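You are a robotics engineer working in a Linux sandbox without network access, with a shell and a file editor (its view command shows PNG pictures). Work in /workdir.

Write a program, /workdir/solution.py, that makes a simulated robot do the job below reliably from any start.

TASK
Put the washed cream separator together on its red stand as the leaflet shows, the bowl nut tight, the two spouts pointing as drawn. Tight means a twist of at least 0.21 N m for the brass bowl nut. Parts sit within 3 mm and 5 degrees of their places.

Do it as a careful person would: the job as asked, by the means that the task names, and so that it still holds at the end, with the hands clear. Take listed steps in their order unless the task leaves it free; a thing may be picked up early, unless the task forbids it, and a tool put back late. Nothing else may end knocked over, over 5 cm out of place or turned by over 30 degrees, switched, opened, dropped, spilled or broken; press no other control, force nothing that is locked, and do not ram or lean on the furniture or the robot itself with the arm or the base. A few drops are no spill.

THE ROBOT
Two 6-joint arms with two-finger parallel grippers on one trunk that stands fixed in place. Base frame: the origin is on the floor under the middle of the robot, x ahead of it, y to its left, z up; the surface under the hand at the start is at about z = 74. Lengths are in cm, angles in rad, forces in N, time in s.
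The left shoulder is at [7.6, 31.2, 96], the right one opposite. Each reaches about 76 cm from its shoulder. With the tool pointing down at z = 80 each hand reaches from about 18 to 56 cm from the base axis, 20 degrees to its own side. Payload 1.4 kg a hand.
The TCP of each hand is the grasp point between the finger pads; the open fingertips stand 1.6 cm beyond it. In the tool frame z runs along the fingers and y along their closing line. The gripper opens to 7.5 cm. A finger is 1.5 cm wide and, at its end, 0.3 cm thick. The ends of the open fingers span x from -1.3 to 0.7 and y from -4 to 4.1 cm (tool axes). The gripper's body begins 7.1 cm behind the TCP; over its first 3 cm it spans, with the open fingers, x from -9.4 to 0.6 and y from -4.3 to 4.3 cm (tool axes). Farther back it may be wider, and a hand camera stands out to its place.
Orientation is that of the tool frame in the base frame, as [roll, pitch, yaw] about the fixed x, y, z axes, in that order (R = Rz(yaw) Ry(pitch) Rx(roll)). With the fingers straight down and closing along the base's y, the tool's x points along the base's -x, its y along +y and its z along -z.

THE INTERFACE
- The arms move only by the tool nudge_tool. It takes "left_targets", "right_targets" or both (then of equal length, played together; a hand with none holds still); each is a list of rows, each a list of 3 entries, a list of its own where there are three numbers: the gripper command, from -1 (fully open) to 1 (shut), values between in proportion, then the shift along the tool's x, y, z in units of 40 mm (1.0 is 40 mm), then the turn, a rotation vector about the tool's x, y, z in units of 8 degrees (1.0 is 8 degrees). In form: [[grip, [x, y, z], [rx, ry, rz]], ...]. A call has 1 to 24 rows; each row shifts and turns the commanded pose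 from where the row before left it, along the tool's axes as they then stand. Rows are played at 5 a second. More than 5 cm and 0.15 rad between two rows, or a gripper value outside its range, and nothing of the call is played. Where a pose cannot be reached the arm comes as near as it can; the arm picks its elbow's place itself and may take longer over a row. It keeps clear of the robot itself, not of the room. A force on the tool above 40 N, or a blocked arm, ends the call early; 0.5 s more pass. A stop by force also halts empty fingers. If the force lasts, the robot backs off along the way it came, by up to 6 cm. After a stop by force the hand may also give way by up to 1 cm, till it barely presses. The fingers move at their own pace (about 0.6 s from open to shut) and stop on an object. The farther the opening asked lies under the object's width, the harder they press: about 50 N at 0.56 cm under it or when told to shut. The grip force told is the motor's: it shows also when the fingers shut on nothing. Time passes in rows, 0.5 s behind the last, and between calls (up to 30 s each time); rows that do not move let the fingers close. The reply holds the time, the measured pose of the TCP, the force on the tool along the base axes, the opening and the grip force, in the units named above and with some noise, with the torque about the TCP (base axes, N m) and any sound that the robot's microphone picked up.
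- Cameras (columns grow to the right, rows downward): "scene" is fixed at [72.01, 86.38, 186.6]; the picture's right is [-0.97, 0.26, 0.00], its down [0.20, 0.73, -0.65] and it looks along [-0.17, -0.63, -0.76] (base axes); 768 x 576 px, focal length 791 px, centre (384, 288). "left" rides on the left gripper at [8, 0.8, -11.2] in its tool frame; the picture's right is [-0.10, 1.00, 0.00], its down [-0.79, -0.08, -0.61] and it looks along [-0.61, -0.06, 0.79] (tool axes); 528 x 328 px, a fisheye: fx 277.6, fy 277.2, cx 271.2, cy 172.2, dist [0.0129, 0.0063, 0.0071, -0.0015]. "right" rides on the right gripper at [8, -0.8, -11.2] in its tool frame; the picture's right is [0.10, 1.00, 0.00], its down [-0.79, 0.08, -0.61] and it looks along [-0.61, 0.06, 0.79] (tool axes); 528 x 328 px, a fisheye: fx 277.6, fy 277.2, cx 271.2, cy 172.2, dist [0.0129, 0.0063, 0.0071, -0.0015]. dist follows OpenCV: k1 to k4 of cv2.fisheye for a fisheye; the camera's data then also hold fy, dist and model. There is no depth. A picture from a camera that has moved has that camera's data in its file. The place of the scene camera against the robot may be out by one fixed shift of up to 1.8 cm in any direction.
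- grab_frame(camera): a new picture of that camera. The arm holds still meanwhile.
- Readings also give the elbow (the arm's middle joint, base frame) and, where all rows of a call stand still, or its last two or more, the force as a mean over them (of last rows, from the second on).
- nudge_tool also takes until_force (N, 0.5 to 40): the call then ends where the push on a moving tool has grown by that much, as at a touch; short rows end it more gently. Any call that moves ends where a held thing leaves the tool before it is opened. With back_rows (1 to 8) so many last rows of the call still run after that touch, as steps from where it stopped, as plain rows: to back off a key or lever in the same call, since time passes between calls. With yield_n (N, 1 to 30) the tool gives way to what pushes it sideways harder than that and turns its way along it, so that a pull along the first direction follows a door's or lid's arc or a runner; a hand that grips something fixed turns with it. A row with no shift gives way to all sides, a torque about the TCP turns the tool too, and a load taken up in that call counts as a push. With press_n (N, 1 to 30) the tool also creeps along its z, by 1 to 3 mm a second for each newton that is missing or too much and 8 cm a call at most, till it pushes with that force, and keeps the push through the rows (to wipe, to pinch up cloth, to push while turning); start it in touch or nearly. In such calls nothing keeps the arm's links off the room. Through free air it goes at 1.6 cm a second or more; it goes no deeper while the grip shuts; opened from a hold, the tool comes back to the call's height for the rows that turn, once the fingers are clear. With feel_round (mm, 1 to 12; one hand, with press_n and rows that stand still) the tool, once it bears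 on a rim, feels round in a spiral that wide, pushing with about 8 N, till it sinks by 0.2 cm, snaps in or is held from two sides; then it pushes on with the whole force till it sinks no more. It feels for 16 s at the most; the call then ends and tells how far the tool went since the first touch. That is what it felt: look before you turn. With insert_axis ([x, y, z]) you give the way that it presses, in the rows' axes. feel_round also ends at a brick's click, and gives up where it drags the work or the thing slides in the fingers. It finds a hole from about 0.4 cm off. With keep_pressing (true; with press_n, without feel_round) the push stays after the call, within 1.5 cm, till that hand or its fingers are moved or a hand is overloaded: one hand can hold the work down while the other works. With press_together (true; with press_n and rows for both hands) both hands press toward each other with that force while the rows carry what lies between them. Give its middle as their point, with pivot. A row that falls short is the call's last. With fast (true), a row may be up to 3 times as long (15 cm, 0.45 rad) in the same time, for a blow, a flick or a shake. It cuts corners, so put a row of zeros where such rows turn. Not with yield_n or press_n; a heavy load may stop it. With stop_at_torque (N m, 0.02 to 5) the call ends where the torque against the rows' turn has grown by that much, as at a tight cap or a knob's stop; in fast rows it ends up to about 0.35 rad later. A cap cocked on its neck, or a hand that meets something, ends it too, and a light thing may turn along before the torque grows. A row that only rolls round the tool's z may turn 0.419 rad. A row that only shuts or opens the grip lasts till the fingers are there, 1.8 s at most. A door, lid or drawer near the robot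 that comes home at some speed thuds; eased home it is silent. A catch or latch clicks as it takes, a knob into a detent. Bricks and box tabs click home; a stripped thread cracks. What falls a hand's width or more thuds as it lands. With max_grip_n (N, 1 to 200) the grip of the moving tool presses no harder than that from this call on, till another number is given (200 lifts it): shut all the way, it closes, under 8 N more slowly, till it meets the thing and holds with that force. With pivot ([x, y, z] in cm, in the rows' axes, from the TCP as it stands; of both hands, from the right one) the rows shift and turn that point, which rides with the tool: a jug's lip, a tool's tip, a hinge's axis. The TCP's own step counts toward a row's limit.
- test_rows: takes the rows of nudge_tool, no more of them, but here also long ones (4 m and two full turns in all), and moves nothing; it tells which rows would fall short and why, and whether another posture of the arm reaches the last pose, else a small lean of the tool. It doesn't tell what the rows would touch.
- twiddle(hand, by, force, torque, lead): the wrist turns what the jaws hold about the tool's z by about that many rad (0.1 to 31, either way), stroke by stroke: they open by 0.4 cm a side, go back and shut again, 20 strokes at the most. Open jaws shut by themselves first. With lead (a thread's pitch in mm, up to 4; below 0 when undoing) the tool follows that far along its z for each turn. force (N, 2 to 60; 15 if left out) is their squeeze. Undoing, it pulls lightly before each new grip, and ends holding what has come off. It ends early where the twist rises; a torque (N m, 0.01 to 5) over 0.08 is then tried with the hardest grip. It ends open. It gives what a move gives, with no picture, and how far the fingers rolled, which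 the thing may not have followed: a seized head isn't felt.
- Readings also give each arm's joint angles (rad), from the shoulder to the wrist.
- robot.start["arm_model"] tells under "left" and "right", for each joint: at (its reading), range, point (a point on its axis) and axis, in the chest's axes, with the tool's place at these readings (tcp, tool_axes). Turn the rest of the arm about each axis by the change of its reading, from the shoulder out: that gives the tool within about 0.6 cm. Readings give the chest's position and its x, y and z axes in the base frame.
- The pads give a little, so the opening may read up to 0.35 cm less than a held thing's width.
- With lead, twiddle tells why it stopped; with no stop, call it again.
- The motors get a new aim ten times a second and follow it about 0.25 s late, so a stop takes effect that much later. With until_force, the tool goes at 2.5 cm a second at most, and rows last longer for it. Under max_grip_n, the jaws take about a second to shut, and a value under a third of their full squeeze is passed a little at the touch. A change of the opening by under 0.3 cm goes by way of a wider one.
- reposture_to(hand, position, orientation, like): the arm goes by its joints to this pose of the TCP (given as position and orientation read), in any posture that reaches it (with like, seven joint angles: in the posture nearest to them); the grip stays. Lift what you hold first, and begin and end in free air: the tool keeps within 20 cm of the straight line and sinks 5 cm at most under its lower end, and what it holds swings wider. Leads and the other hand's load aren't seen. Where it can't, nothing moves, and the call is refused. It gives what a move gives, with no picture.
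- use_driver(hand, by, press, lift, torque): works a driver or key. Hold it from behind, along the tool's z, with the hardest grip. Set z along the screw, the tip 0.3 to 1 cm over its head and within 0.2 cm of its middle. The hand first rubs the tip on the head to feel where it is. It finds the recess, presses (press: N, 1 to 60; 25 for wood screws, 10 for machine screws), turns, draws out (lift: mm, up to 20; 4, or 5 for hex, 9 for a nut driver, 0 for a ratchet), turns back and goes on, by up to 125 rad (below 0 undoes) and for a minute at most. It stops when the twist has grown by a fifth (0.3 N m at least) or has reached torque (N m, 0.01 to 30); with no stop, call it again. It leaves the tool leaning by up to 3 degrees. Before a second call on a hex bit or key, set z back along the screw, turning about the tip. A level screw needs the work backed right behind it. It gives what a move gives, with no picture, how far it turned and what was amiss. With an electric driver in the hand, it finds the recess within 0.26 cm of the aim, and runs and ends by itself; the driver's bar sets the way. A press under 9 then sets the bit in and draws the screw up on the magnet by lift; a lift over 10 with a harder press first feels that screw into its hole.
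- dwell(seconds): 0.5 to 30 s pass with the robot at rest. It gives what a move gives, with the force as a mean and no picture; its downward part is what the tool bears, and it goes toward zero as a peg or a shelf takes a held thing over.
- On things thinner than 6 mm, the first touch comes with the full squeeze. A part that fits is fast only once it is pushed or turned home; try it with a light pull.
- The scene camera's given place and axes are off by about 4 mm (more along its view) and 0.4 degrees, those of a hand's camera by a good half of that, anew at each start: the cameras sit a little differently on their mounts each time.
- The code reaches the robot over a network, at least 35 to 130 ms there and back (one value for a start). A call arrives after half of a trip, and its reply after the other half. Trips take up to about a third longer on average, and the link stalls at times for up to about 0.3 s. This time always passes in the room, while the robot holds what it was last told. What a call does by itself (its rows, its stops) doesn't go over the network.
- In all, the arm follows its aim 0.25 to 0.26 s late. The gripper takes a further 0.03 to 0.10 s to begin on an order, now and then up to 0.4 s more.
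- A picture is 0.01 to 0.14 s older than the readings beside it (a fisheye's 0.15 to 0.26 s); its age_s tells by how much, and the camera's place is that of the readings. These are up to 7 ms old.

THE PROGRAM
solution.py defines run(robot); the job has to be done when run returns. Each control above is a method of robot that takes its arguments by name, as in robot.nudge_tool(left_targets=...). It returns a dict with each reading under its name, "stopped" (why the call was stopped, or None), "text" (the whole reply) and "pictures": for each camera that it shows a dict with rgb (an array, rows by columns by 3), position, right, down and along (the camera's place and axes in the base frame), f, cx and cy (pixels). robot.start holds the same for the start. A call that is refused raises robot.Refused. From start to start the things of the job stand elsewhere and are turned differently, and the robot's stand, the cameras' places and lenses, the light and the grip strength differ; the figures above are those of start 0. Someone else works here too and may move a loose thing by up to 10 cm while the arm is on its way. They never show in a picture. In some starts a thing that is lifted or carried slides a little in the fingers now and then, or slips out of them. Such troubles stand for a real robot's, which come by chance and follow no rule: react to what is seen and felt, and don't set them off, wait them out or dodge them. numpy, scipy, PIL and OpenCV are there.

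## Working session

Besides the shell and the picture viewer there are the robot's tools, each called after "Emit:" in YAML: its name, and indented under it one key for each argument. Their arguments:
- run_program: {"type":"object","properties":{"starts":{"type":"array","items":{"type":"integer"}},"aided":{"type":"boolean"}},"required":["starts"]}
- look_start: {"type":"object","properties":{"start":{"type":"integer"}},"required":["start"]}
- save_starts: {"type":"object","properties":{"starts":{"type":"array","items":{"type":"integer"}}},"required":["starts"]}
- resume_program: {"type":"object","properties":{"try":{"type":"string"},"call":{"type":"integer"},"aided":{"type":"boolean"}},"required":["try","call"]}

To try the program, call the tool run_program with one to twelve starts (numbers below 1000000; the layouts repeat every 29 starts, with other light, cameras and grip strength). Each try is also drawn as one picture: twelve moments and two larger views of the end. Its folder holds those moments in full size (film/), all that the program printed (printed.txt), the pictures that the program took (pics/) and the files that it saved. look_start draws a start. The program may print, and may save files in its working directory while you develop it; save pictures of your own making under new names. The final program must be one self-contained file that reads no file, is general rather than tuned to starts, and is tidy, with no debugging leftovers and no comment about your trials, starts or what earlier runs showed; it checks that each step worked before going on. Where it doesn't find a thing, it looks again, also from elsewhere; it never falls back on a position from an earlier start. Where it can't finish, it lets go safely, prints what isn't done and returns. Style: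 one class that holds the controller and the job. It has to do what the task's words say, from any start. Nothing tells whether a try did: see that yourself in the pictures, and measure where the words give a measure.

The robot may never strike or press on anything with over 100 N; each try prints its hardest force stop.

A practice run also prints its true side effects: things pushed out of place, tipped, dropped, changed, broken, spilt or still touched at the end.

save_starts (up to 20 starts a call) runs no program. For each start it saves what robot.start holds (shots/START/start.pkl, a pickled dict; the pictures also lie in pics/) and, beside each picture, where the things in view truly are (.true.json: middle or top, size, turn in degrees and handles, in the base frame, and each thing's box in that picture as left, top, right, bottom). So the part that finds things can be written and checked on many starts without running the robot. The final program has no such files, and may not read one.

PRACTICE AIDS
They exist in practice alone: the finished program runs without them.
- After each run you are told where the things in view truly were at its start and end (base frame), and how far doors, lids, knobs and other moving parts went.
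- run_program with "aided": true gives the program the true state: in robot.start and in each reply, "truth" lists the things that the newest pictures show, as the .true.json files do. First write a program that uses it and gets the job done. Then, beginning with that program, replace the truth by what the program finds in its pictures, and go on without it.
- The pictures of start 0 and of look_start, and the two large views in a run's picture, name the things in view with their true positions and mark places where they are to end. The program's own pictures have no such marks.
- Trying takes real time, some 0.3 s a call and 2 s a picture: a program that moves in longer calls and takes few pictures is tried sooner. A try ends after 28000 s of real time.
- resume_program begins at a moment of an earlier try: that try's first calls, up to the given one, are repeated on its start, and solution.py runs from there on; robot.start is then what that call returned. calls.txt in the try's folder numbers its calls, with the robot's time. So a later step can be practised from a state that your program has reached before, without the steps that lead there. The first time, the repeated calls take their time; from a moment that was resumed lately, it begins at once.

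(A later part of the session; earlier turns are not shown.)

Emit:
run_program:
  starts: [18,20,22,23,24,25,27,13,46,58,60,62]
  aided: true

```text
start 18: the program ran to its end; ended at 740 s after 418 calls; force stops 0; side effects: none; picture: runs/036_start18/film.png
truly, at the start (base frame, cm): bowl base middle [57.7, -36.1, 78.4], turned -136.0 degrees; black sealing ring middle [33.3, -29.5, 75.6], turned -128.0 degrees; disc holder middle [54.8, -46.9, 76.3], turned 150.0 degrees; silver disc middle [56.3, 0.1, 77.7], turned -131.0 degrees; silver disc middle [50.8, -6.2, 77.7], turned -131.0 degrees; silver disc middle [39.8, -18.9, 77.7], turned -131.0 degrees; silver disc middle [62.6, -5.4, 77.7], turned -131.0 degrees; silver disc middle [57.1, -11.7, 77.7], turned -131.0 degrees; silver disc middle [51.6, -18.1, 77.7], turned -131.0 degrees; brass disc middle [45.3, -12.6, 78.2], turned -131.0 degrees; bowl hood middle [66.9, -41.1, 77.0], turned -59.0 degrees; white milk spout middle [78.9, -34.4, 77.3], turned 138.0 degrees; yellow cream spout middle [18.1, -49.7, 76.0], turned -52.0 degrees; blue float chamber middle [42.7, -60.3, 75.8], turned -77.0 degrees; orange float middle [27.2, -39.4, 75.0], turned -66.0 degrees; milk tank middle [29.0, -72.1, 78.2], turned -135.0 degrees
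truly, at the end (base frame, cm): bowl base middle [43.1, -38.9, 86.2], turned -147.0 degrees; black sealing ring middle [43.2, -38.9, 82.8], turned -100.0 degrees; bowl hood middle [43.0, -38.9, 86.1], turned -65.0 degrees; white milk spout middle [78.9, -34.4, 77.3], turned 138.0 degrees; yellow cream spout middle [18.1, -49.7, 76.0], turned -52.0 degrees; blue float chamber middle [42.7, -60.3, 75.8], turned -77.0 degrees; orange float middle [27.2, -39.4, 75.0], turned -66.0 degrees; milk tank middle [29.0, -72.1, 78.2], turned -135.0 degrees; black tank stopper middle [46.1, -24.4, 80.1], turned -131.0 degrees; brass bowl nut middle [43.1, -38.9, 90.6], turned 52.0 degrees; blue cold pack middle [12.4, -75.3, 74.8], turned -51.0 degrees; ring rest middle [33.3, -29.5, 74.7], turned -128.0 degrees; white mailer left inner wall middle [-3.0, -75.9, 74.1], turned to 0.0 degrees (shut 90.0, open 0.0); white mailer left wall top middle [-5.9, -78.7, 74.1], turned to 0.0 degrees (shut 90.0, open 0.0); green sample flask middle [12.2, -89.0, 74.9], turned -127.0 degrees
truly, parts that move: white mailer left inner wall turns from 90 (shut) to 0 (open) degrees: 0 at the start, 0 to 0 on the way, 0 at the end; white mailer left wall top turns from 90 (shut) to 0 (open) degrees: 0 at the start, 0 to 0 on the way, 0 at the end
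Trying again: the fingers missed the nut.
Trying again: the fingers missed the nut.
Trying again: the fingers missed the nut.
Stopped: the bowl nut could not be tightened. Not done: nut, white spout, yellow spout, chamber, float, tank, plug.
calls 418 real 1509 cpu 39 MB 302

start 20: the program ran to its end; ended at 1308 s after 772 calls; force stops 0; side effects: none; picture: runs/036_start20/film.png
truly, at the start (base frame, cm): bowl base middle [52.8, 16.1, 78.4], turned -102.0 degrees; black sealing ring middle [30.7, -1.0, 75.6], turned -98.0 degrees; disc holder middle [45.4, -17.7, 76.3], turned -9.0 degrees; silver disc middle [32.7, 41.0, 77.7], turned -90.0 degrees; silver disc middle [32.7, 32.6, 77.7], turned -90.0 degrees; silver disc middle [32.8, 15.8, 77.7], turned -90.0 degrees; silver disc middle [41.1, 41.0, 77.7], turned -90.0 degrees; silver disc middle [41.1, 32.6, 77.7], turned -90.0 degrees; silver disc middle [41.1, 24.2, 77.7], turned -90.0 degrees; brass disc middle [32.7, 24.2, 78.2], turned -90.0 degrees; bowl hood middle [65.0, 9.7, 77.0], turned 56.0 degrees; white milk spout middle [57.7, 31.0, 77.3], turned 83.0 degrees; yellow cream spout middle [35.0, -38.3, 76.0], turned 116.0 degrees; blue float chamber middle [61.4, -11.2, 75.8], turned 162.0 degrees; orange float middle [58.0, 0.6, 75.0], turned 84.0 degrees; milk tank middle [77.8, -32.7, 78.2], turned -44.0 degrees
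truly, at the end (base frame, cm): white milk spout middle [48.1, 5.8, 84.3], turned 89.0 degrees; yellow cream spout middle [47.9, 0.1, 89.0], turned -90.0 degrees; blue float chamber middle [48.0, 2.9, 92.2], turned -175.0 degrees; milk tank middle [48.1, 2.9, 97.6], turned 26.0 degrees; black tank stopper middle [48.2, 2.9, 99.1], turned -104.0 degrees; white mailer left front ear middle [32.0, -65.4, 74.1], turned to -0.0 degrees (shut 90.0, open 0.0); white mailer left inner wall middle [41.5, -55.8, 74.1], turned to 0.0 degrees (shut 90.0, open 0.0); white mailer left wall top middle [41.5, -59.8, 74.1], turned to 0.0 degrees (shut 90.0, open 0.0); white mailer left outer wall middle [41.5, -63.9, 74.1], turned to -0.0 degrees (shut 90.0, open 0.0); white mailer front wall middle [31.8, -77.0, 74.1], turned to -0.0 degrees (shut 90.0, open 0.0); wooden linen tray middle [45.0, 64.0, 75.7], turned -90.0 degrees; peg board middle [36.9, 28.4, 76.5], turned -90.0 degrees; white mailer middle [41.5, -77.0, 74.1], turned -90.0 degrees; blue cold pack middle [52.0, -44.5, 74.8], turned -6.0 degrees; white mailer left back ear middle [51.0, -65.4, 74.1], turned to 0.0 degrees (shut 90.0, open 0.0)
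truly, parts that move: white mailer left front ear turns from 90 (shut) to 0 (open) degrees: -0 at the start, -0 to -0 on the way, -0 at the end; white mailer left inner wall turns from 90 (shut) to 0 (open) degrees: 0 at the start, 0 to 0 on the way, 0 at the end; white mailer left wall top turns from 90 (shut) to 0 (open) degrees: 0 at the start, 0 to 0 on the way, 0 at the end; white mailer left outer wall turns from 90 (shut) to 0 (open) degrees: -0 at the start, -0 to -0 on the way, -0 at the end; white mailer front wall turns from 90 (shut) to 0 (open) degrees: -0 at the start, -0 to -0 on the way, -0 at the end; white mailer left back ear turns from 90 (shut) to 0 (open) degrees: 0 at the start, 0 to 0 on the way, 0 at the end; white mailer left lid wing turns from 90 (shut) to 0 (open) degrees: 0 at the start, 0 to 0 on the way, 0 at the end; white mailer tuck flap turns from 90 (shut) to 0 (open) degrees: -0 at the start, -0 to -0 on the way, -0 at the end
The cream separator is put together.
calls 772 real 2837 cpu 57 MB 332

start 22: the program ran to its end; ended at 1323 s after 780 calls; force stops 0; side effects: none; picture: runs/036_start22/film.png
truly, at the start (base frame, cm): bowl base middle [64.7, -11.1, 78.4], turned 97.0 degrees; black sealing ring middle [30.2, -12.0, 75.6], turned -83.0 degrees; disc holder middle [41.6, -22.6, 76.3], turned -87.0 degrees; silver disc middle [30.0, 30.2, 77.7], turned -83.0 degrees; silver disc middle [31.0, 21.8, 77.7], turned -83.0 degrees; silver disc middle [33.0, 5.2, 77.7], turned -83.0 degrees; silver disc middle [38.3, 31.2, 77.7], turned -83.0 degrees; silver disc middle [39.3, 22.9, 77.7], turned -83.0 degrees; silver disc middle [40.3, 14.5, 77.7], turned -83.0 degrees; brass disc middle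 [32.0, 13.5, 78.2], turned -83.0 degrees; bowl hood middle [56.4, 10.8, 77.0], turned 98.0 degrees; white milk spout middle [59.0, 23.4, 77.3], turned -9.0 degrees; yellow cream spout middle [46.6, -41.8, 76.0], turned -174.0 degrees; blue float chamber middle [59.2, -23.3, 75.8], turned -91.0 degrees; orange float middle [31.4, -23.6, 75.0], turned 107.0 degrees; milk tank middle [68.6, -39.9, 78.2], turned -89.0 degrees
truly, at the end (base frame, cm): white milk spout middle [48.1, -4.2, 84.3], turned 89.0 degrees; yellow cream spout middle [48.0, -9.9, 89.0], turned -92.0 degrees; blue float chamber middle [48.1, -7.1, 92.2], turned -72.0 degrees; orange float middle [48.1, -7.3, 92.4], turned 128.0 degrees; milk tank middle [48.0, -7.2, 97.6], turned -28.0 degrees; black tank stopper middle [48.0, -7.2, 99.1], turned -93.0 degrees; white mailer left front ear middle [32.0, -75.4, 74.1], turned to -0.0 degrees (shut 90.0, open 0.0); wooden linen tray middle [45.0, 54.0, 75.7], turned -90.0 degrees; white mailer left inner wall middle [41.5, -65.8, 74.1], turned to 0.0 degrees (shut 90.0, open 0.0); white mailer left wall top middle [41.5, -69.8, 74.1], turned to 0.0 degrees (shut 90.0, open 0.0); white mailer left outer wall middle [41.5, -73.9, 74.1], turned to -0.0 degrees (shut 90.0, open 0.0); blue cold pack middle [52.0, -54.5, 74.8], turned -6.0 degrees
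truly, parts that move: white mailer left front ear turns from 90 (shut) to 0 (open) degrees: -0 at the start, -0 to -0 on the way, -0 at the end; white mailer left inner wall turns from 90 (shut) to 0 (open) degrees: 0 at the start, 0 to 0 on the way, 0 at the end; white mailer left wall top turns from 90 (shut) to 0 (open) degrees: 0 at the start, 0 to 0 on the way, 0 at the end; white mailer left outer wall turns from 90 (shut) to 0 (open) degrees: -0 at the start, -0 to -0 on the way, -0 at the end; white mailer left back ear turns from 90 (shut) to 0 (open) degrees: 0 at the start, 0 to 0 on the way, 0 at the end; white mailer left lid wing turns from 90 (shut) to 0 (open) degrees: 0 at the start, 0 to 0 on the way, 0 at the end; white mailer lid turns from 90 (shut) to 0 (open) degrees: -0 at the start, -0 to -0 on the way, -0 at the end; white mailer tuck flap turns from 90 (shut) to 0 (open) degrees: -0 at the start, -0 to -0 on the way, -0 at the end
Trying again: the fingers missed the white spout.
Trying again: the fingers missed the white spout.
The cream separator is put together.
calls 780 real 2770 cpu 62 MB 300

start 23: the program ran to its end; ended at 1377 s after 840 calls; force stops 0; side effects: none; picture: runs/036_start23/film.png
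truly, at the start (base frame, cm): bowl base middle [49.2, 10.1, 78.4], turned 75.0 degrees; black sealing ring middle [32.4, -0.1, 75.6], turned -98.0 degrees; disc holder middle [58.4, -7.4, 76.3], turned 59.0 degrees; silver disc middle [30.5, 34.8, 77.7], turned -88.0 degrees; silver disc middle [30.8, 26.4, 77.7], turned -88.0 degrees; silver disc middle [31.4, 9.7, 77.7], turned -88.0 degrees; silver disc middle [38.9, 35.1, 77.7], turned -88.0 degrees; silver disc middle [39.2, 26.7, 77.7], turned -88.0 degrees; silver disc middle [39.5, 18.3, 77.7], turned -88.0 degrees; brass disc middle [31.1, 18.1, 78.2], turned -88.0 degrees; bowl hood middle [60.1, 10.9, 77.0], turned 74.0 degrees; white milk spout middle [56.5, 28.3, 77.3], turned 77.0 degrees; yellow cream spout middle [38.2, -31.1, 76.0], turned -100.0 degrees; blue float chamber middle [58.0, -19.2, 75.8], turned -92.0 degrees; orange float middle [42.5, -14.4, 75.0], turned 33.0 degrees; milk tank middle [76.4, -32.8, 78.2], turned -160.0 degrees
truly, at the end (base frame, cm): bowl base middle [47.9, -2.0, 86.2], turned 64.0 degrees; bowl hood middle [48.0, -2.0, 86.1], turned 57.0 degrees; white milk spout middle [48.1, 0.9, 84.3], turned 90.0 degrees; yellow cream spout middle [48.0, -4.7, 89.0], turned -90.0 degrees; blue float chamber middle [48.0, -1.9, 92.2], turned -67.0 degrees; orange float middle [48.1, -1.8, 92.4], turned 47.0 degrees; milk tank middle [48.1, -1.8, 97.6], turned -105.0 degrees; black tank stopper middle [48.1, -1.9, 99.1], turned -62.0 degrees; brass bowl nut middle [47.9, -2.0, 89.7], turned -96.0 degrees; white mailer left front ear middle [32.0, -70.4, 74.1], turned to -0.0 degrees (shut 90.0, open 0.0); white mailer left inner wall middle [41.5, -60.8, 74.1], turned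 to 0.0 degrees (shut 90.0, open 0.0); wooden linen tray middle [45.0, 59.0, 75.7], turned -90.0 degrees; white mailer left wall top middle [41.5, -64.8, 74.1], turned to 0.0 degrees (shut 90.0, open 0.0); white mailer left outer wall middle [41.5, -68.9, 74.1], turned to -0.0 degrees (shut 90.0, open 0.0); white mailer front wall middle [31.8, -82.0, 74.1], turned to -0.0 degrees (shut 90.0, open 0.0); peg board middle [35.2, 22.4, 76.5], turned -88.0 degrees
truly, parts that move: white mailer left front ear turns from 90 (shut) to 0 (open) degrees: -0 at the start, -0 to -0 on the way, -0 at the end; white mailer left inner wall turns from 90 (shut) to 0 (open) degrees: 0 at the start, 0 to 0 on the way, 0 at the end; white mailer left wall top turns from 90 (shut) to 0 (open) degrees: 0 at the start, 0 to 0 on the way, 0 at the end; white mailer left outer wall turns from 90 (shut) to 0 (open) degrees: -0 at the start, -0 to -0 on the way, -0 at the end; white mailer front wall turns from 90 (shut) to 0 (open) degrees: -0 at the start, -0 to -0 on the way, -0 at the end; white mailer left lid wing turns from 90 (shut) to 0 (open) degrees: 0 at the start, 0 to 0 on the way, 0 at the end; white mailer left back ear turns from 90 (shut) to 0 (open) degrees: 0 at the start, 0 to 0 on the way, 0 at the end
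Trying again: the ring has slipped out of the fingers.
Trying again: the yellow spout is not where it was.
Trying again: the tank has slipped out of the fingers.
The cream separator is put together.
calls 840 real 3006 cpu 64 MB 342

start 24: the program ran to its end; ended at 1343 s after 831 calls; force stops 0; side effects: none; picture: runs/036_start24/film.png
truly, at the start (base frame, cm): bowl base middle [58.4, 20.8, 78.4], turned 94.0 degrees; black sealing ring middle [39.9, 4.3, 75.6], turned -83.0 degrees; disc holder middle [43.3, -6.2, 76.3], turned 43.0 degrees; silver disc middle [37.6, 40.5, 77.7], turned -87.0 degrees; silver disc middle [38.1, 32.1, 77.7], turned -87.0 degrees; silver disc middle [39.0, 15.3, 77.7], turned -87.0 degrees; silver disc middle [46.0, 40.9, 77.7], turned -87.0 degrees; silver disc middle [46.4, 32.5, 77.7], turned -87.0 degrees; silver disc middle [46.9, 24.1, 77.7], turned -87.0 degrees; brass disc middle [38.5, 23.7, 78.2], turned -87.0 degrees; bowl hood middle [68.6, 16.3, 77.0], turned 109.0 degrees; white milk spout middle [70.4, 36.8, 77.3], turned 36.0 degrees; yellow cream spout middle [50.1, -20.5, 76.0], turned -13.0 degrees; blue float chamber middle [67.8, -2.0, 75.8], turned 89.0 degrees; orange float middle [31.0, -8.5, 75.0], turned 110.0 degrees; milk tank middle [74.0, -31.0, 78.2], turned 6.0 degrees
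truly, at the end (base frame, cm): white milk spout middle [53.0, 5.9, 84.3], turned 90.0 degrees; yellow cream spout middle [52.9, 0.4, 89.0], turned -92.0 degrees; blue float chamber middle [53.0, 3.2, 92.2], turned 114.0 degrees; milk tank middle [52.9, 3.1, 97.6], turned 23.0 degrees; black tank stopper middle [52.9, 3.1, 99.1], turned -97.0 degrees; white mailer left front ear middle [37.0, -65.4, 74.1], turned to -0.0 degrees (shut 90.0, open 0.0); white mailer left inner wall middle [46.5, -55.8, 74.1], turned to 0.0 degrees (shut 90.0, open 0.0); white mailer left wall top middle [46.5, -59.8, 74.1], turned to 0.0 degrees (shut 90.0, open 0.0); white mailer front wall middle [36.8, -77.0, 74.1], turned to -0.0 degrees (shut 90.0, open 0.0); white mailer left outer wall middle [46.5, -63.9, 74.1], turned to -0.0 degrees (shut 90.0, open 0.0); wooden linen tray middle [50.0, 64.0, 75.7], turned -90.0 degrees; peg board middle [42.5, 28.1, 76.5], turned -87.0 degrees
truly, parts that move: white mailer left front ear turns from 90 (shut) to 0 (open) degrees: -0 at the start, -0 to -0 on the way, -0 at the end; white mailer left inner wall turns from 90 (shut) to 0 (open) degrees: 0 at the start, 0 to 0 on the way, 0 at the end; white mailer left wall top turns from 90 (shut) to 0 (open) degrees: 0 at the start, 0 to 0 on the way, 0 at the end; white mailer front wall turns from 90 (shut) to 0 (open) degrees: -0 at the start, -0 to -0 on the way, -0 at the end; white mailer left outer wall turns from 90 (shut) to 0 (open) degrees: -0 at the start, -0 to -0 on the way, -0 at the end; white mailer left back ear turns from 90 (shut) to 0 (open) degrees: 0 at the start, 0 to 0 on the way, 0 at the end; white mailer left lid wing turns from 90 (shut) to 0 (open) degrees: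 0 at the start, 0 to 0 on the way, 0 at the end
Trying again: the ring has slipped out of the fingers.
Trying again: the holder has slipped out of the fingers.
The cream separator is put together.
calls 831 real 2844 cpu 57 MB 323

start 25: the program ran to its end; ended at 1224 s after 747 calls; force stops 0; side effects: none; picture: runs/036_start25/film.png
truly, at the start (base frame, cm): bowl base middle [57.7, 4.7, 78.4], turned 32.0 degrees; black sealing ring middle [31.0, 0.2, 75.6], turned -86.0 degrees; disc holder middle [38.2, -10.6, 76.3], turned 125.0 degrees; silver disc middle [33.4, 35.7, 77.7], turned -95.0 degrees; silver disc middle [32.7, 27.4, 77.7], turned -95.0 degrees; silver disc middle [31.4, 10.6, 77.7], turned -95.0 degrees; silver disc middle [41.8, 35.1, 77.7], turned -95.0 degrees; silver disc middle [41.1, 26.7, 77.7], turned -95.0 degrees; silver disc middle [40.4, 18.3, 77.7], turned -95.0 degrees; brass disc middle [32.1, 19.0, 78.2], turned -95.0 degrees; bowl hood middle [60.7, 15.5, 77.0], turned 84.0 degrees; white milk spout middle [58.0, 31.8, 77.3], turned -116.0 degrees; yellow cream spout middle [36.8, -29.8, 76.0], turned 29.0 degrees; blue float chamber middle [61.3, -13.4, 75.8], turned 176.0 degrees; orange float middle [67.7, 2.5, 75.0], turned 93.0 degrees; milk tank middle [59.5, -31.8, 78.2], turned -81.0 degrees
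truly, at the end (base frame, cm): white milk spout middle [48.0, 1.0, 84.3], turned 90.0 degrees; yellow cream spout middle [48.1, -4.6, 89.0], turned -89.0 degrees; blue float chamber middle [48.0, -1.8, 92.2], turned -138.0 degrees; milk tank middle [48.0, -1.9, 97.6], turned -57.0 degrees; black tank stopper middle [48.0, -1.9, 99.1], turned -99.0 degrees; white mailer left front ear middle [32.0, -70.4, 74.1], turned to -0.0 degrees (shut 90.0, open 0.0); white mailer left inner wall middle [41.5, -60.8, 74.1], turned to 0.0 degrees (shut 90.0, open 0.0); wooden linen tray middle [45.0, 59.0, 75.7], turned -90.0 degrees; white mailer left wall top middle [41.5, -64.8, 74.1], turned to 0.0 degrees (shut 90.0, open 0.0); white mailer left outer wall middle [41.5, -68.9, 74.1], turned to -0.0 degrees (shut 90.0, open 0.0); white mailer front wall middle [31.8, -82.0, 74.1], turned to -0.0 degrees (shut 90.0, open 0.0); blue cold pack middle [52.0, -49.5, 74.8], turned -6.0 degrees; peg board middle [36.6, 22.8, 76.5], turned -95.0 degrees
truly, parts that move: white mailer left inner wall turns from 90 (shut) to 0 (open) degrees: 0 at the start, 0 to 0 on the way, 0 at the end; white mailer left front ear turns from 90 (shut) to 0 (open) degrees: -0 at the start, -0 to -0 on the way, -0 at the end; white mailer left wall top turns from 90 (shut) to 0 (open) degrees: 0 at the start, 0 to 0 on the way, 0 at the end; white mailer left outer wall turns from 90 (shut) to 0 (open) degrees: -0 at the start, -0 to -0 on the way, -0 at the end; white mailer front wall turns from 90 (shut) to 0 (open) degrees: -0 at the start, -0 to -0 on the way, -0 at the end; white mailer left lid wing turns from 90 (shut) to 0 (open) degrees: 0 at the start, 0 to 0 on the way, 0 at the end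; white mailer left back ear turns from 90 (shut) to 0 (open) degrees: 0 at the start, 0 to 0 on the way, 0 at the end; white mailer lid turns from 90 (shut) to 0 (open) degrees: -0 at the start, -0 to -0 on the way, -0 at the end
Trying again: the holder is not where it was.
The cream separator is put together.
calls 747 real 2601 cpu 61 MB 297

start 27: the program ran to its end; ended at 1266 s after 720 calls; force stops 0; side effects: none; picture: runs/036_start27/film.png
truly, at the start (base frame, cm): bowl base middle [64.0, 11.0, 78.4], turned 77.0 degrees; black sealing ring middle [30.5, 9.1, 75.6], turned -81.0 degrees; disc holder middle [34.2, -7.1, 76.3], turned 138.0 degrees; silver disc middle [31.4, 45.8, 77.7], turned -87.0 degrees; silver disc middle [31.8, 37.4, 77.7], turned -87.0 degrees; silver disc middle [32.7, 20.6, 77.7], turned -87.0 degrees; silver disc middle [39.8, 46.2, 77.7], turned -87.0 degrees; silver disc middle [40.2, 37.8, 77.7], turned -87.0 degrees; silver disc middle [40.6, 29.4, 77.7], turned -87.0 degrees; brass disc middle [32.2, 29.0, 78.2], turned -87.0 degrees; bowl hood middle [61.4, 20.6, 77.0], turned -8.0 degrees; white milk spout middle [70.0, 36.5, 77.3], turned -177.0 degrees; yellow cream spout middle [34.7, -33.6, 76.0], turned -121.0 degrees; blue float chamber middle [64.2, -2.1, 75.8], turned -87.0 degrees; orange float middle [42.5, -8.5, 75.0], turned -175.0 degrees; milk tank middle [62.0, -25.0, 78.2], turned -91.0 degrees
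truly, at the end (base frame, cm): white milk spout middle [48.1, 10.9, 84.3], turned 90.0 degrees; yellow cream spout middle [48.0, 5.3, 89.0], turned -91.0 degrees; blue float chamber middle [48.1, 8.1, 92.2], turned -86.0 degrees; milk tank middle [48.0, 8.1, 97.6], turned -41.0 degrees; black tank stopper middle [48.1, 8.0, 99.1], turned -107.0 degrees; white mailer left front ear middle [32.0, -60.4, 74.1], turned to -0.0 degrees (shut 90.0, open 0.0); white mailer front wall middle [31.9, -72.0, 74.1], turned to -0.0 degrees (shut 90.0, open 0.0); white mailer left wall top middle [41.5, -54.8, 74.1], turned to 0.0 degrees (shut 90.0, open 0.0); white mailer left inner wall middle [41.5, -50.8, 74.1], turned to 0.0 degrees (shut 90.0, open 0.0); white mailer left outer wall middle [41.5, -58.9, 74.1], turned to -0.0 degrees (shut 90.0, open 0.0); peg board middle [36.2, 33.4, 76.5], turned -87.0 degrees; white mailer middle [41.5, -72.0, 74.1], turned -90.0 degrees; wooden linen tray middle [45.0, 69.0, 75.7], turned -90.0 degrees; white mailer right front ear middle [32.0, -83.7, 74.1], turned to -0.0 degrees (shut 90.0, open 0.0); white mailer left back ear middle [51.0, -60.4, 74.1], turned to 0.0 degrees (shut 90.0, open 0.0)
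truly, parts that move: white mailer left wall top turns from 90 (shut) to 0 (open) degrees: 0 at the start, 0 to 0 on the way, 0 at the end; white mailer left inner wall turns from 90 (shut) to 0 (open) degrees: 0 at the start, 0 to 0 on the way, 0 at the end; white mailer left outer wall turns from 90 (shut) to 0 (open) degrees: -0 at the start, -0 to -0 on the way, -0 at the end; white mailer left front ear turns from 90 (shut) to 0 (open) degrees: -0 at the start, -0 to -0 on the way, -0 at the end; white mailer front wall turns from 90 (shut) to 0 (open) degrees: -0 at the start, -0 to -0 on the way, -0 at the end; white mailer left back ear turns from 90 (shut) to 0 (open) degrees: 0 at the start, 0 to 0 on the way, 0 at the end; white mailer left lid wing turns from 90 (shut) to 0 (open) degrees: 0 at the start, 0 to 0 on the way, 0 at the end; white mailer right front ear turns from 90 (shut) to 0 (open) degrees: -0 at the start, -0 to -0 on the way, -0 at the end
The cream separator is put together.
calls 720 real 2707 cpu 54 MB 351

start 13: the program ran to its end; ended at 1536 s after 970 calls; force stops 0; side effects: none; picture: runs/036_start13/film.png
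truly, at the start (base frame, cm): bowl base middle [73.7, 12.0, 78.4], turned -5.0 degrees; black sealing ring middle [43.9, 8.6, 75.6], turned -90.0 degrees; disc holder middle [39.6, -0.8, 76.3], turned -168.0 degrees; silver disc middle [40.9, 44.3, 77.7], turned -83.0 degrees; silver disc middle [42.0, 36.0, 77.7], turned -83.0 degrees; silver disc middle [44.1, 19.3, 77.7], turned -83.0 degrees; silver disc middle [49.2, 45.3, 77.7], turned -83.0 degrees; silver disc middle [50.3, 37.0, 77.7], turned -83.0 degrees; silver disc middle [51.4, 28.7, 77.7], turned -83.0 degrees; brass disc middle [43.0, 27.6, 78.2], turned -83.0 degrees; bowl hood middle [63.5, 21.1, 77.0], turned 167.0 degrees; white milk spout middle [67.7, 40.3, 77.3], turned 129.0 degrees; yellow cream spout middle [43.9, -21.6, 76.0], turned 84.0 degrees; blue float chamber middle [66.0, -9.5, 75.8], turned -90.0 degrees; orange float middle [72.0, 2.0, 75.0], turned 122.0 degrees; milk tank middle [71.5, -25.5, 78.2], turned -90.0 degrees
truly, at the end (base frame, cm): white milk spout middle [58.0, 10.9, 84.3], turned 88.0 degrees; yellow cream spout middle [57.8, 5.2, 89.0], turned -90.0 degrees; blue float chamber middle [57.9, 8.0, 92.2], turned -97.0 degrees; milk tank middle [57.9, 7.9, 97.6], turned -39.0 degrees; black tank stopper middle [58.0, 7.9, 99.1], turned -98.0 degrees; white mailer left front ear middle [42.0, -60.4, 74.1], turned to -0.0 degrees (shut 90.0, open 0.0); white mailer front wall middle [41.9, -72.0, 74.1], turned to -0.0 degrees (shut 90.0, open 0.0); white mailer left wall top middle [51.5, -54.8, 74.1], turned to 0.0 degrees (shut 90.0, open 0.0); white mailer left inner wall middle [51.5, -50.8, 74.1], turned to 0.0 degrees (shut 90.0, open 0.0); white mailer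 left outer wall middle [51.5, -58.9, 74.1], turned to -0.0 degrees (shut 90.0, open 0.0); peg board middle [46.7, 32.3, 76.5], turned -83.0 degrees
truly, parts that move: white mailer left front ear turns from 90 (shut) to 0 (open) degrees: -0 at the start, -0 to -0 on the way, -0 at the end; white mailer front wall turns from 90 (shut) to 0 (open) degrees: -0 at the start, -0 to -0 on the way, -0 at the end; white mailer left wall top turns from 90 (shut) to 0 (open) degrees: 0 at the start, 0 to 0 on the way, 0 at the end; white mailer left inner wall turns from 90 (shut) to 0 (open) degrees: 0 at the start, 0 to 0 on the way, 0 at the end; white mailer left outer wall turns from 90 (shut) to 0 (open) degrees: -0 at the start, -0 to -0 on the way, -0 at the end; white mailer left back ear turns from 90 (shut) to 0 (open) degrees: 0 at the start, 0 to 0 on the way, 0 at the end; white mailer left lid wing turns from 90 (shut) to 0 (open) degrees: 0 at the start, 0 to 0 on the way, 0 at the end
A spout has turned under the yellow spout, which has to come off again.
Trying again: the chamber is not where it was.
The cream separator is put together.
calls 970 real 3035 cpu 86 MB 354

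start 46: the program ran to its end; ended at 1573 s after 982 calls; force stops 0; side effects: none; picture: runs/036_start46/film.png
truly, at the start (base frame, cm): bowl base middle [54.1, 20.3, 78.4], turned -175.0 degrees; black sealing ring middle [34.6, 6.3, 75.6], turned -89.0 degrees; disc holder middle [35.8, -9.3, 76.3], turned -31.0 degrees; silver disc middle [36.2, 41.5, 77.7], turned -89.0 degrees; silver disc middle [36.3, 33.1, 77.7], turned -89.0 degrees; silver disc middle [36.5, 16.3, 77.7], turned -89.0 degrees; silver disc middle [44.6, 41.5, 77.7], turned -89.0 degrees; silver disc middle [44.7, 33.1, 77.7], turned -89.0 degrees; silver disc middle [44.8, 24.7, 77.7], turned -89.0 degrees; brass disc middle [36.4, 24.7, 78.2], turned -89.0 degrees; bowl hood middle [64.8, 15.3, 77.0], turned -23.0 degrees; white milk spout middle [62.1, 36.5, 77.3], turned -117.0 degrees; yellow cream spout middle [43.5, -39.9, 76.0], turned -85.0 degrees; blue float chamber middle [68.5, 2.7, 75.8], turned 86.0 degrees; orange float middle [57.7, -16.1, 75.0], turned -49.0 degrees; milk tank middle [82.3, -32.8, 78.2], turned 151.0 degrees
truly, at the end (base frame, cm): white milk spout middle [52.9, 5.8, 84.3], turned 90.0 degrees; yellow cream spout middle [52.8, 0.1, 89.0], turned -90.0 degrees; blue float chamber middle [52.8, 3.0, 92.2], turned 76.0 degrees; milk tank middle [52.9, 3.0, 97.6], turned -137.0 degrees; black tank stopper middle [52.6, 2.7, 99.2], turned -99.0 degrees; white mailer left front ear middle [37.0, -65.4, 74.1], turned to -0.0 degrees (shut 90.0, open 0.0); white mailer left inner wall middle [46.5, -55.8, 74.1], turned to 0.0 degrees (shut 90.0, open 0.0); white mailer left wall top middle [46.5, -59.8, 74.1], turned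 to 0.0 degrees (shut 90.0, open 0.0); white mailer left outer wall middle [46.5, -63.9, 74.1], turned to -0.0 degrees (shut 90.0, open 0.0); white mailer front wall middle [36.8, -77.0, 74.1], turned to -0.0 degrees (shut 90.0, open 0.0); wooden linen tray middle [50.0, 64.0, 75.7], turned -90.0 degrees; peg board middle [40.5, 28.9, 76.5], turned -89.0 degrees; white mailer middle [46.5, -77.0, 74.1], turned -90.0 degrees
truly, parts that move: white mailer left inner wall turns from 90 (shut) to 0 (open) degrees: 0 at the start, 0 to 0 on the way, 0 at the end; white mailer left wall top turns from 90 (shut) to 0 (open) degrees: 0 at the start, 0 to 0 on the way, 0 at the end; white mailer left outer wall turns from 90 (shut) to 0 (open) degrees: -0 at the start, -0 to -0 on the way, -0 at the end; white mailer left front ear turns from 90 (shut) to 0 (open) degrees: -0 at the start, -0 to -0 on the way, -0 at the end; white mailer front wall turns from 90 (shut) to 0 (open) degrees: -0 at the start, -0 to -0 on the way, -0 at the end; white mailer left back ear turns from 90 (shut) to 0 (open) degrees: 0 at the start, 0 to 0 on the way, 0 at the end; white mailer left lid wing turns from 90 (shut) to 0 (open) degrees: 0 at the start, 0 to 0 on the way, 0 at the end; white mailer tuck flap turns from 90 (shut) to 0 (open) degrees: -0 at the start, -0 to -0 on the way, -0 at the end
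The cream separator is put together.
calls 982 real 3251 cpu 71 MB 360

start 58: the program ran to its end; ended at 1234 s after 724 calls; force stops 0; side effects: none; picture: runs/036_start58/film.png
truly, at the start (base frame, cm): bowl base middle [60.8, -3.6, 78.4], turned -39.0 degrees; black sealing ring middle [37.8, 6.0, 75.6], turned -128.0 degrees; disc holder middle [23.9, -1.3, 76.3], turned -116.0 degrees; silver disc middle [62.1, 31.7, 77.7], turned -137.0 degrees; silver disc middle [55.9, 26.0, 77.7], turned -137.0 degrees; silver disc middle [43.7, 14.5, 77.7], turned -137.0 degrees; silver disc middle [67.8, 25.6, 77.7], turned -137.0 degrees; silver disc middle [61.7, 19.8, 77.7], turned -137.0 degrees; silver disc middle [55.6, 14.1, 77.7], turned -137.0 degrees; brass disc middle [49.8, 20.2, 78.2], turned -137.0 degrees; bowl hood middle [66.2, -15.7, 77.0], turned -55.0 degrees; white milk spout middle [76.1, 5.9, 77.3], turned 99.0 degrees; yellow cream spout middle [27.4, -15.3, 76.0], turned 51.0 degrees; blue float chamber middle [51.4, -24.9, 75.8], turned 50.0 degrees; orange float middle [34.2, -36.3, 75.0], turned 149.0 degrees; milk tank middle [38.1, -53.7, 78.2], turned -45.0 degrees
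truly, at the end (base frame, cm): white milk spout middle [48.7, -5.2, 84.3], turned 43.0 degrees; yellow cream spout middle [44.6, -9.1, 89.0], turned -135.0 degrees; blue float chamber middle [46.6, -7.0, 92.2], turned 70.0 degrees; orange float middle [46.7, -7.1, 92.4], turned -160.0 degrees; milk tank middle [46.5, -7.1, 97.6], turned 16.0 degrees; black tank stopper middle [46.4, -7.1, 99.1], turned -117.0 degrees; brass bowl nut middle [46.6, -7.1, 89.7], turned -38.0 degrees; green sample flask middle [15.8, -57.2, 74.9], turned -127.0 degrees; blue cold pack middle [15.9, -43.5, 74.8], turned -51.0 degrees; white mailer left lid wing middle [6.8, -64.8, 74.1], turned to 0.0 degrees (shut 90.0, open 0.0); white mailer left back ear middle [0.5, -57.5, 74.1], turned to 0.0 degrees (shut 90.0, open 0.0); white mailer left inner wall middle [0.5, -44.0, 74.1], turned to 0.0 degrees (shut 90.0, open 0.0); white mailer left wall top middle [-2.3, -46.9, 74.1], turned to 0.0 degrees (shut 90.0, open 0.0); white mailer left outer wall middle [-5.2, -49.8, 74.1], turned to -0.0 degrees (shut 90.0, open 0.0); white mailer lid middle [-1.0, -72.6, 74.1], turned to -0.0 degrees (shut 90.0, open 0.0); white mailer back wall middle [-7.7, -65.9, 74.1], turned to -0.0 degrees (shut 90.0, open 0.0)
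truly, parts that move: white mailer left lid wing turns from 90 (shut) to 0 (open) degrees: 0 at the start, 0 to 0 on the way, 0 at the end; white mailer lid turns from 90 (shut) to 0 (open) degrees: -0 at the start, -0 to -0 on the way, -0 at the end; white mailer back wall turns from 90 (shut) to 0 (open) degrees: -0 at the start, -0 to -0 on the way, -0 at the end; white mailer tuck flap turns from 90 (shut) to 0 (open) degrees: -0 at the start, -0 to -0 on the way, -0 at the end; white mailer left back ear turns from 90 (shut) to 0 (open) degrees: 0 at the start, 0 to 0 on the way, 0 at the end; white mailer left inner wall turns from 90 (shut) to 0 (open) degrees: 0 at the start, 0 to 0 on the way, 0 at the end; white mailer left outer wall turns from 90 (shut) to 0 (open) degrees: -0 at the start, -0 to -0 on the way, -0 at the end; white mailer left wall top turns from 90 (shut) to 0 (open) degrees: 0 at the start, 0 to 0 on the way, 0 at the end
Trying again: the hood is not where it was.
The cream separator is put together.
calls 724 real 2600 cpu 59 MB 325

start 60: the program ran to its end; ended at 1181 s after 709 calls; force stops 0; side effects: none; picture: runs/036_start60/film.png
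truly, at the start (base frame, cm): bowl base middle [67.4, -4.4, 78.4], turned -112.0 degrees; black sealing ring middle [37.2, -16.9, 75.6], turned -99.0 degrees; disc holder middle [36.1, -35.5, 76.3], turned 51.0 degrees; silver disc middle [36.3, 21.5, 77.7], turned -90.0 degrees; silver disc middle [36.3, 13.1, 77.7], turned -90.0 degrees; silver disc middle [36.5, -3.7, 77.7], turned -90.0 degrees; silver disc middle [44.7, 21.6, 77.7], turned -90.0 degrees; silver disc middle [44.7, 13.2, 77.7], turned -90.0 degrees; silver disc middle [44.8, 4.8, 77.7], turned -90.0 degrees; brass disc middle [36.4, 4.7, 78.2], turned -90.0 degrees; bowl hood middle [65.8, -15.0, 77.0], turned 78.0 degrees; white milk spout middle [63.6, 12.4, 77.3], turned 82.0 degrees; yellow cream spout middle [41.7, -52.6, 76.0], turned -110.0 degrees; blue float chamber middle [67.0, -30.9, 75.8], turned -139.0 degrees; orange float middle [54.0, -28.6, 75.0], turned -8.0 degrees; milk tank middle [66.5, -50.5, 78.2], turned -90.0 degrees
truly, at the end (base frame, cm): bowl base middle [53.0, -17.0, 86.2], turned -105.0 degrees; black sealing ring middle [53.0, -17.1, 82.8], turned -107.0 degrees; bowl hood middle [52.9, -17.0, 86.1], turned 53.0 degrees; white milk spout middle [52.9, -14.2, 84.3], turned 91.0 degrees; yellow cream spout middle [53.1, -19.9, 89.0], turned -88.0 degrees; blue float chamber middle [53.1, -17.1, 92.2], turned -115.0 degrees; milk tank middle [53.2, -17.1, 97.6], turned -74.0 degrees; black tank stopper middle [53.2, -17.2, 99.1], turned -109.0 degrees; brass bowl nut middle [53.0, -17.0, 89.7], turned 112.0 degrees; wooden linen tray middle [50.0, 44.0, 75.7], turned -90.0 degrees; white mailer left inner wall middle [46.5, -75.8, 74.1], turned to 0.0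 degrees (shut 90.0, open 0.0); white mailer left front ear middle [37.0, -85.4, 74.1], turned to -0.0 degrees (shut 90.0, open 0.0)
truly, parts that move: white mailer left back ear turns from 90 (shut) to 0 (open) degrees: 0 at the start, 0 to 0 on the way, 0 at the end; white mailer left inner wall turns from 90 (shut) to 0 (open) degrees: 0 at the start, 0 to 0 on the way, 0 at the end; white mailer left wall top turns from 90 (shut) to 0 (open) degrees: 0 at the start, 0 to 0 on the way, 0 at the end; white mailer left outer wall turns from 90 (shut) to 0 (open) degrees: -0 at the start, -0 to -0 on the way, -0 at the end; white mailer left lid wing turns from 90 (shut) to 0 (open) degrees: 0 at the start, 0 to 0 on the way, 0 at the end; white mailer left front ear turns from 90 (shut) to 0 (open) degrees: -0 at the start, -0 to -0 on the way, -0 at the end
The cream separator is put together.
calls 709 real 2407 cpu 56 MB 345

start 62: the program ran to its end; ended at 1266 s after 747 calls; force stops 0; side effects: none; picture: runs/036_start62/film.png
truly, at the start (base frame, cm): bowl base middle [56.3, 7.6, 78.4], turned 15.0 degrees; black sealing ring middle [32.4, -0.6, 75.6], turned -100.0 degrees; disc holder middle [58.1, -4.1, 76.3], turned -6.0 degrees; silver disc middle [31.4, 36.8, 77.7], turned -89.0 degrees; silver disc middle [31.5, 28.4, 77.7], turned -89.0 degrees; silver disc middle [31.7, 11.6, 77.7], turned -89.0 degrees; silver disc middle [39.8, 36.9, 77.7], turned -89.0 degrees; silver disc middle [39.9, 28.5, 77.7], turned -89.0 degrees; silver disc middle [40.0, 20.1, 77.7], turned -89.0 degrees; brass disc middle [31.6, 20.0, 78.2], turned -89.0 degrees; bowl hood middle [66.9, -0.7, 77.0], turned -106.0 degrees; white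 milk spout middle [56.1, 24.6, 77.3], turned 76.0 degrees; yellow cream spout middle [34.3, -42.3, 76.0], turned 164.0 degrees; blue float chamber middle [60.8, -17.2, 75.8], turned -141.0 degrees; orange float middle [45.7, -23.1, 75.0], turned -10.0 degrees; milk tank middle [61.5, -35.5, 78.2], turned -90.0 degrees
truly, at the end (base frame, cm): white milk spout middle [48.0, 0.9, 84.3], turned 89.0 degrees; yellow cream spout middle [48.0, -4.7, 89.0], turned -90.0 degrees; blue float chamber middle [48.0, -1.7, 92.2], turned -138.0 degrees; milk tank middle [48.0, -1.8, 97.6], turned -59.0 degrees; black tank stopper middle [47.9, -1.8, 99.1], turned -104.0 degrees; white mailer left front ear middle [32.0, -70.4, 74.1], turned to -0.0 degrees (shut 90.0, open 0.0); white mailer left inner wall middle [41.5, -60.8, 74.1], turned to 0.0 degrees (shut 90.0, open 0.0); white mailer left wall top middle [41.5, -64.8, 74.1], turned to 0.0 degrees (shut 90.0, open 0.0); white mailer left outer wall middle [41.5, -68.9, 74.1], turned to -0.0 degrees (shut 90.0, open 0.0); wooden linen tray middle [45.0, 59.0, 75.7], turned -90.0 degrees; white mailer front wall middle [31.9, -82.0, 74.1], turned to -0.0 degrees (shut 90.0, open 0.0); peg board middle [35.8, 24.2, 76.5], turned -89.0 degrees; blue cold pack middle [52.0, -49.5, 74.8], turned -6.0 degrees
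truly, parts that move: white mailer left inner wall turns from 90 (shut) to 0 (open) degrees: 0 at the start, 0 to 0 on the way, 0 at the end; white mailer front wall turns from 90 (shut) to 0 (open) degrees: -0 at the start, -0 to -0 on the way, -0 at the end; white mailer left front ear turns from 90 (shut) to 0 (open) degrees: -0 at the start, -0 to -0 on the way, -0 at the end; white mailer left wall top turns from 90 (shut) to 0 (open) degrees: 0 at the start, 0 to 0 on the way, 0 at the end; white mailer left outer wall turns from 90 (shut) to 0 (open) degrees: -0 at the start, -0 to -0 on the way, -0 at the end; white mailer left back ear turns from 90 (shut) to 0 (open) degrees: 0 at the start, 0 to 0 on the way, 0 at the end; white mailer left lid wing turns from 90 (shut) to 0 (open) degrees: 0 at the start, 0 to 0 on the way, 0 at the end
The cream separator is put together.
calls 747 real 2727 cpu 56 MB 304
```

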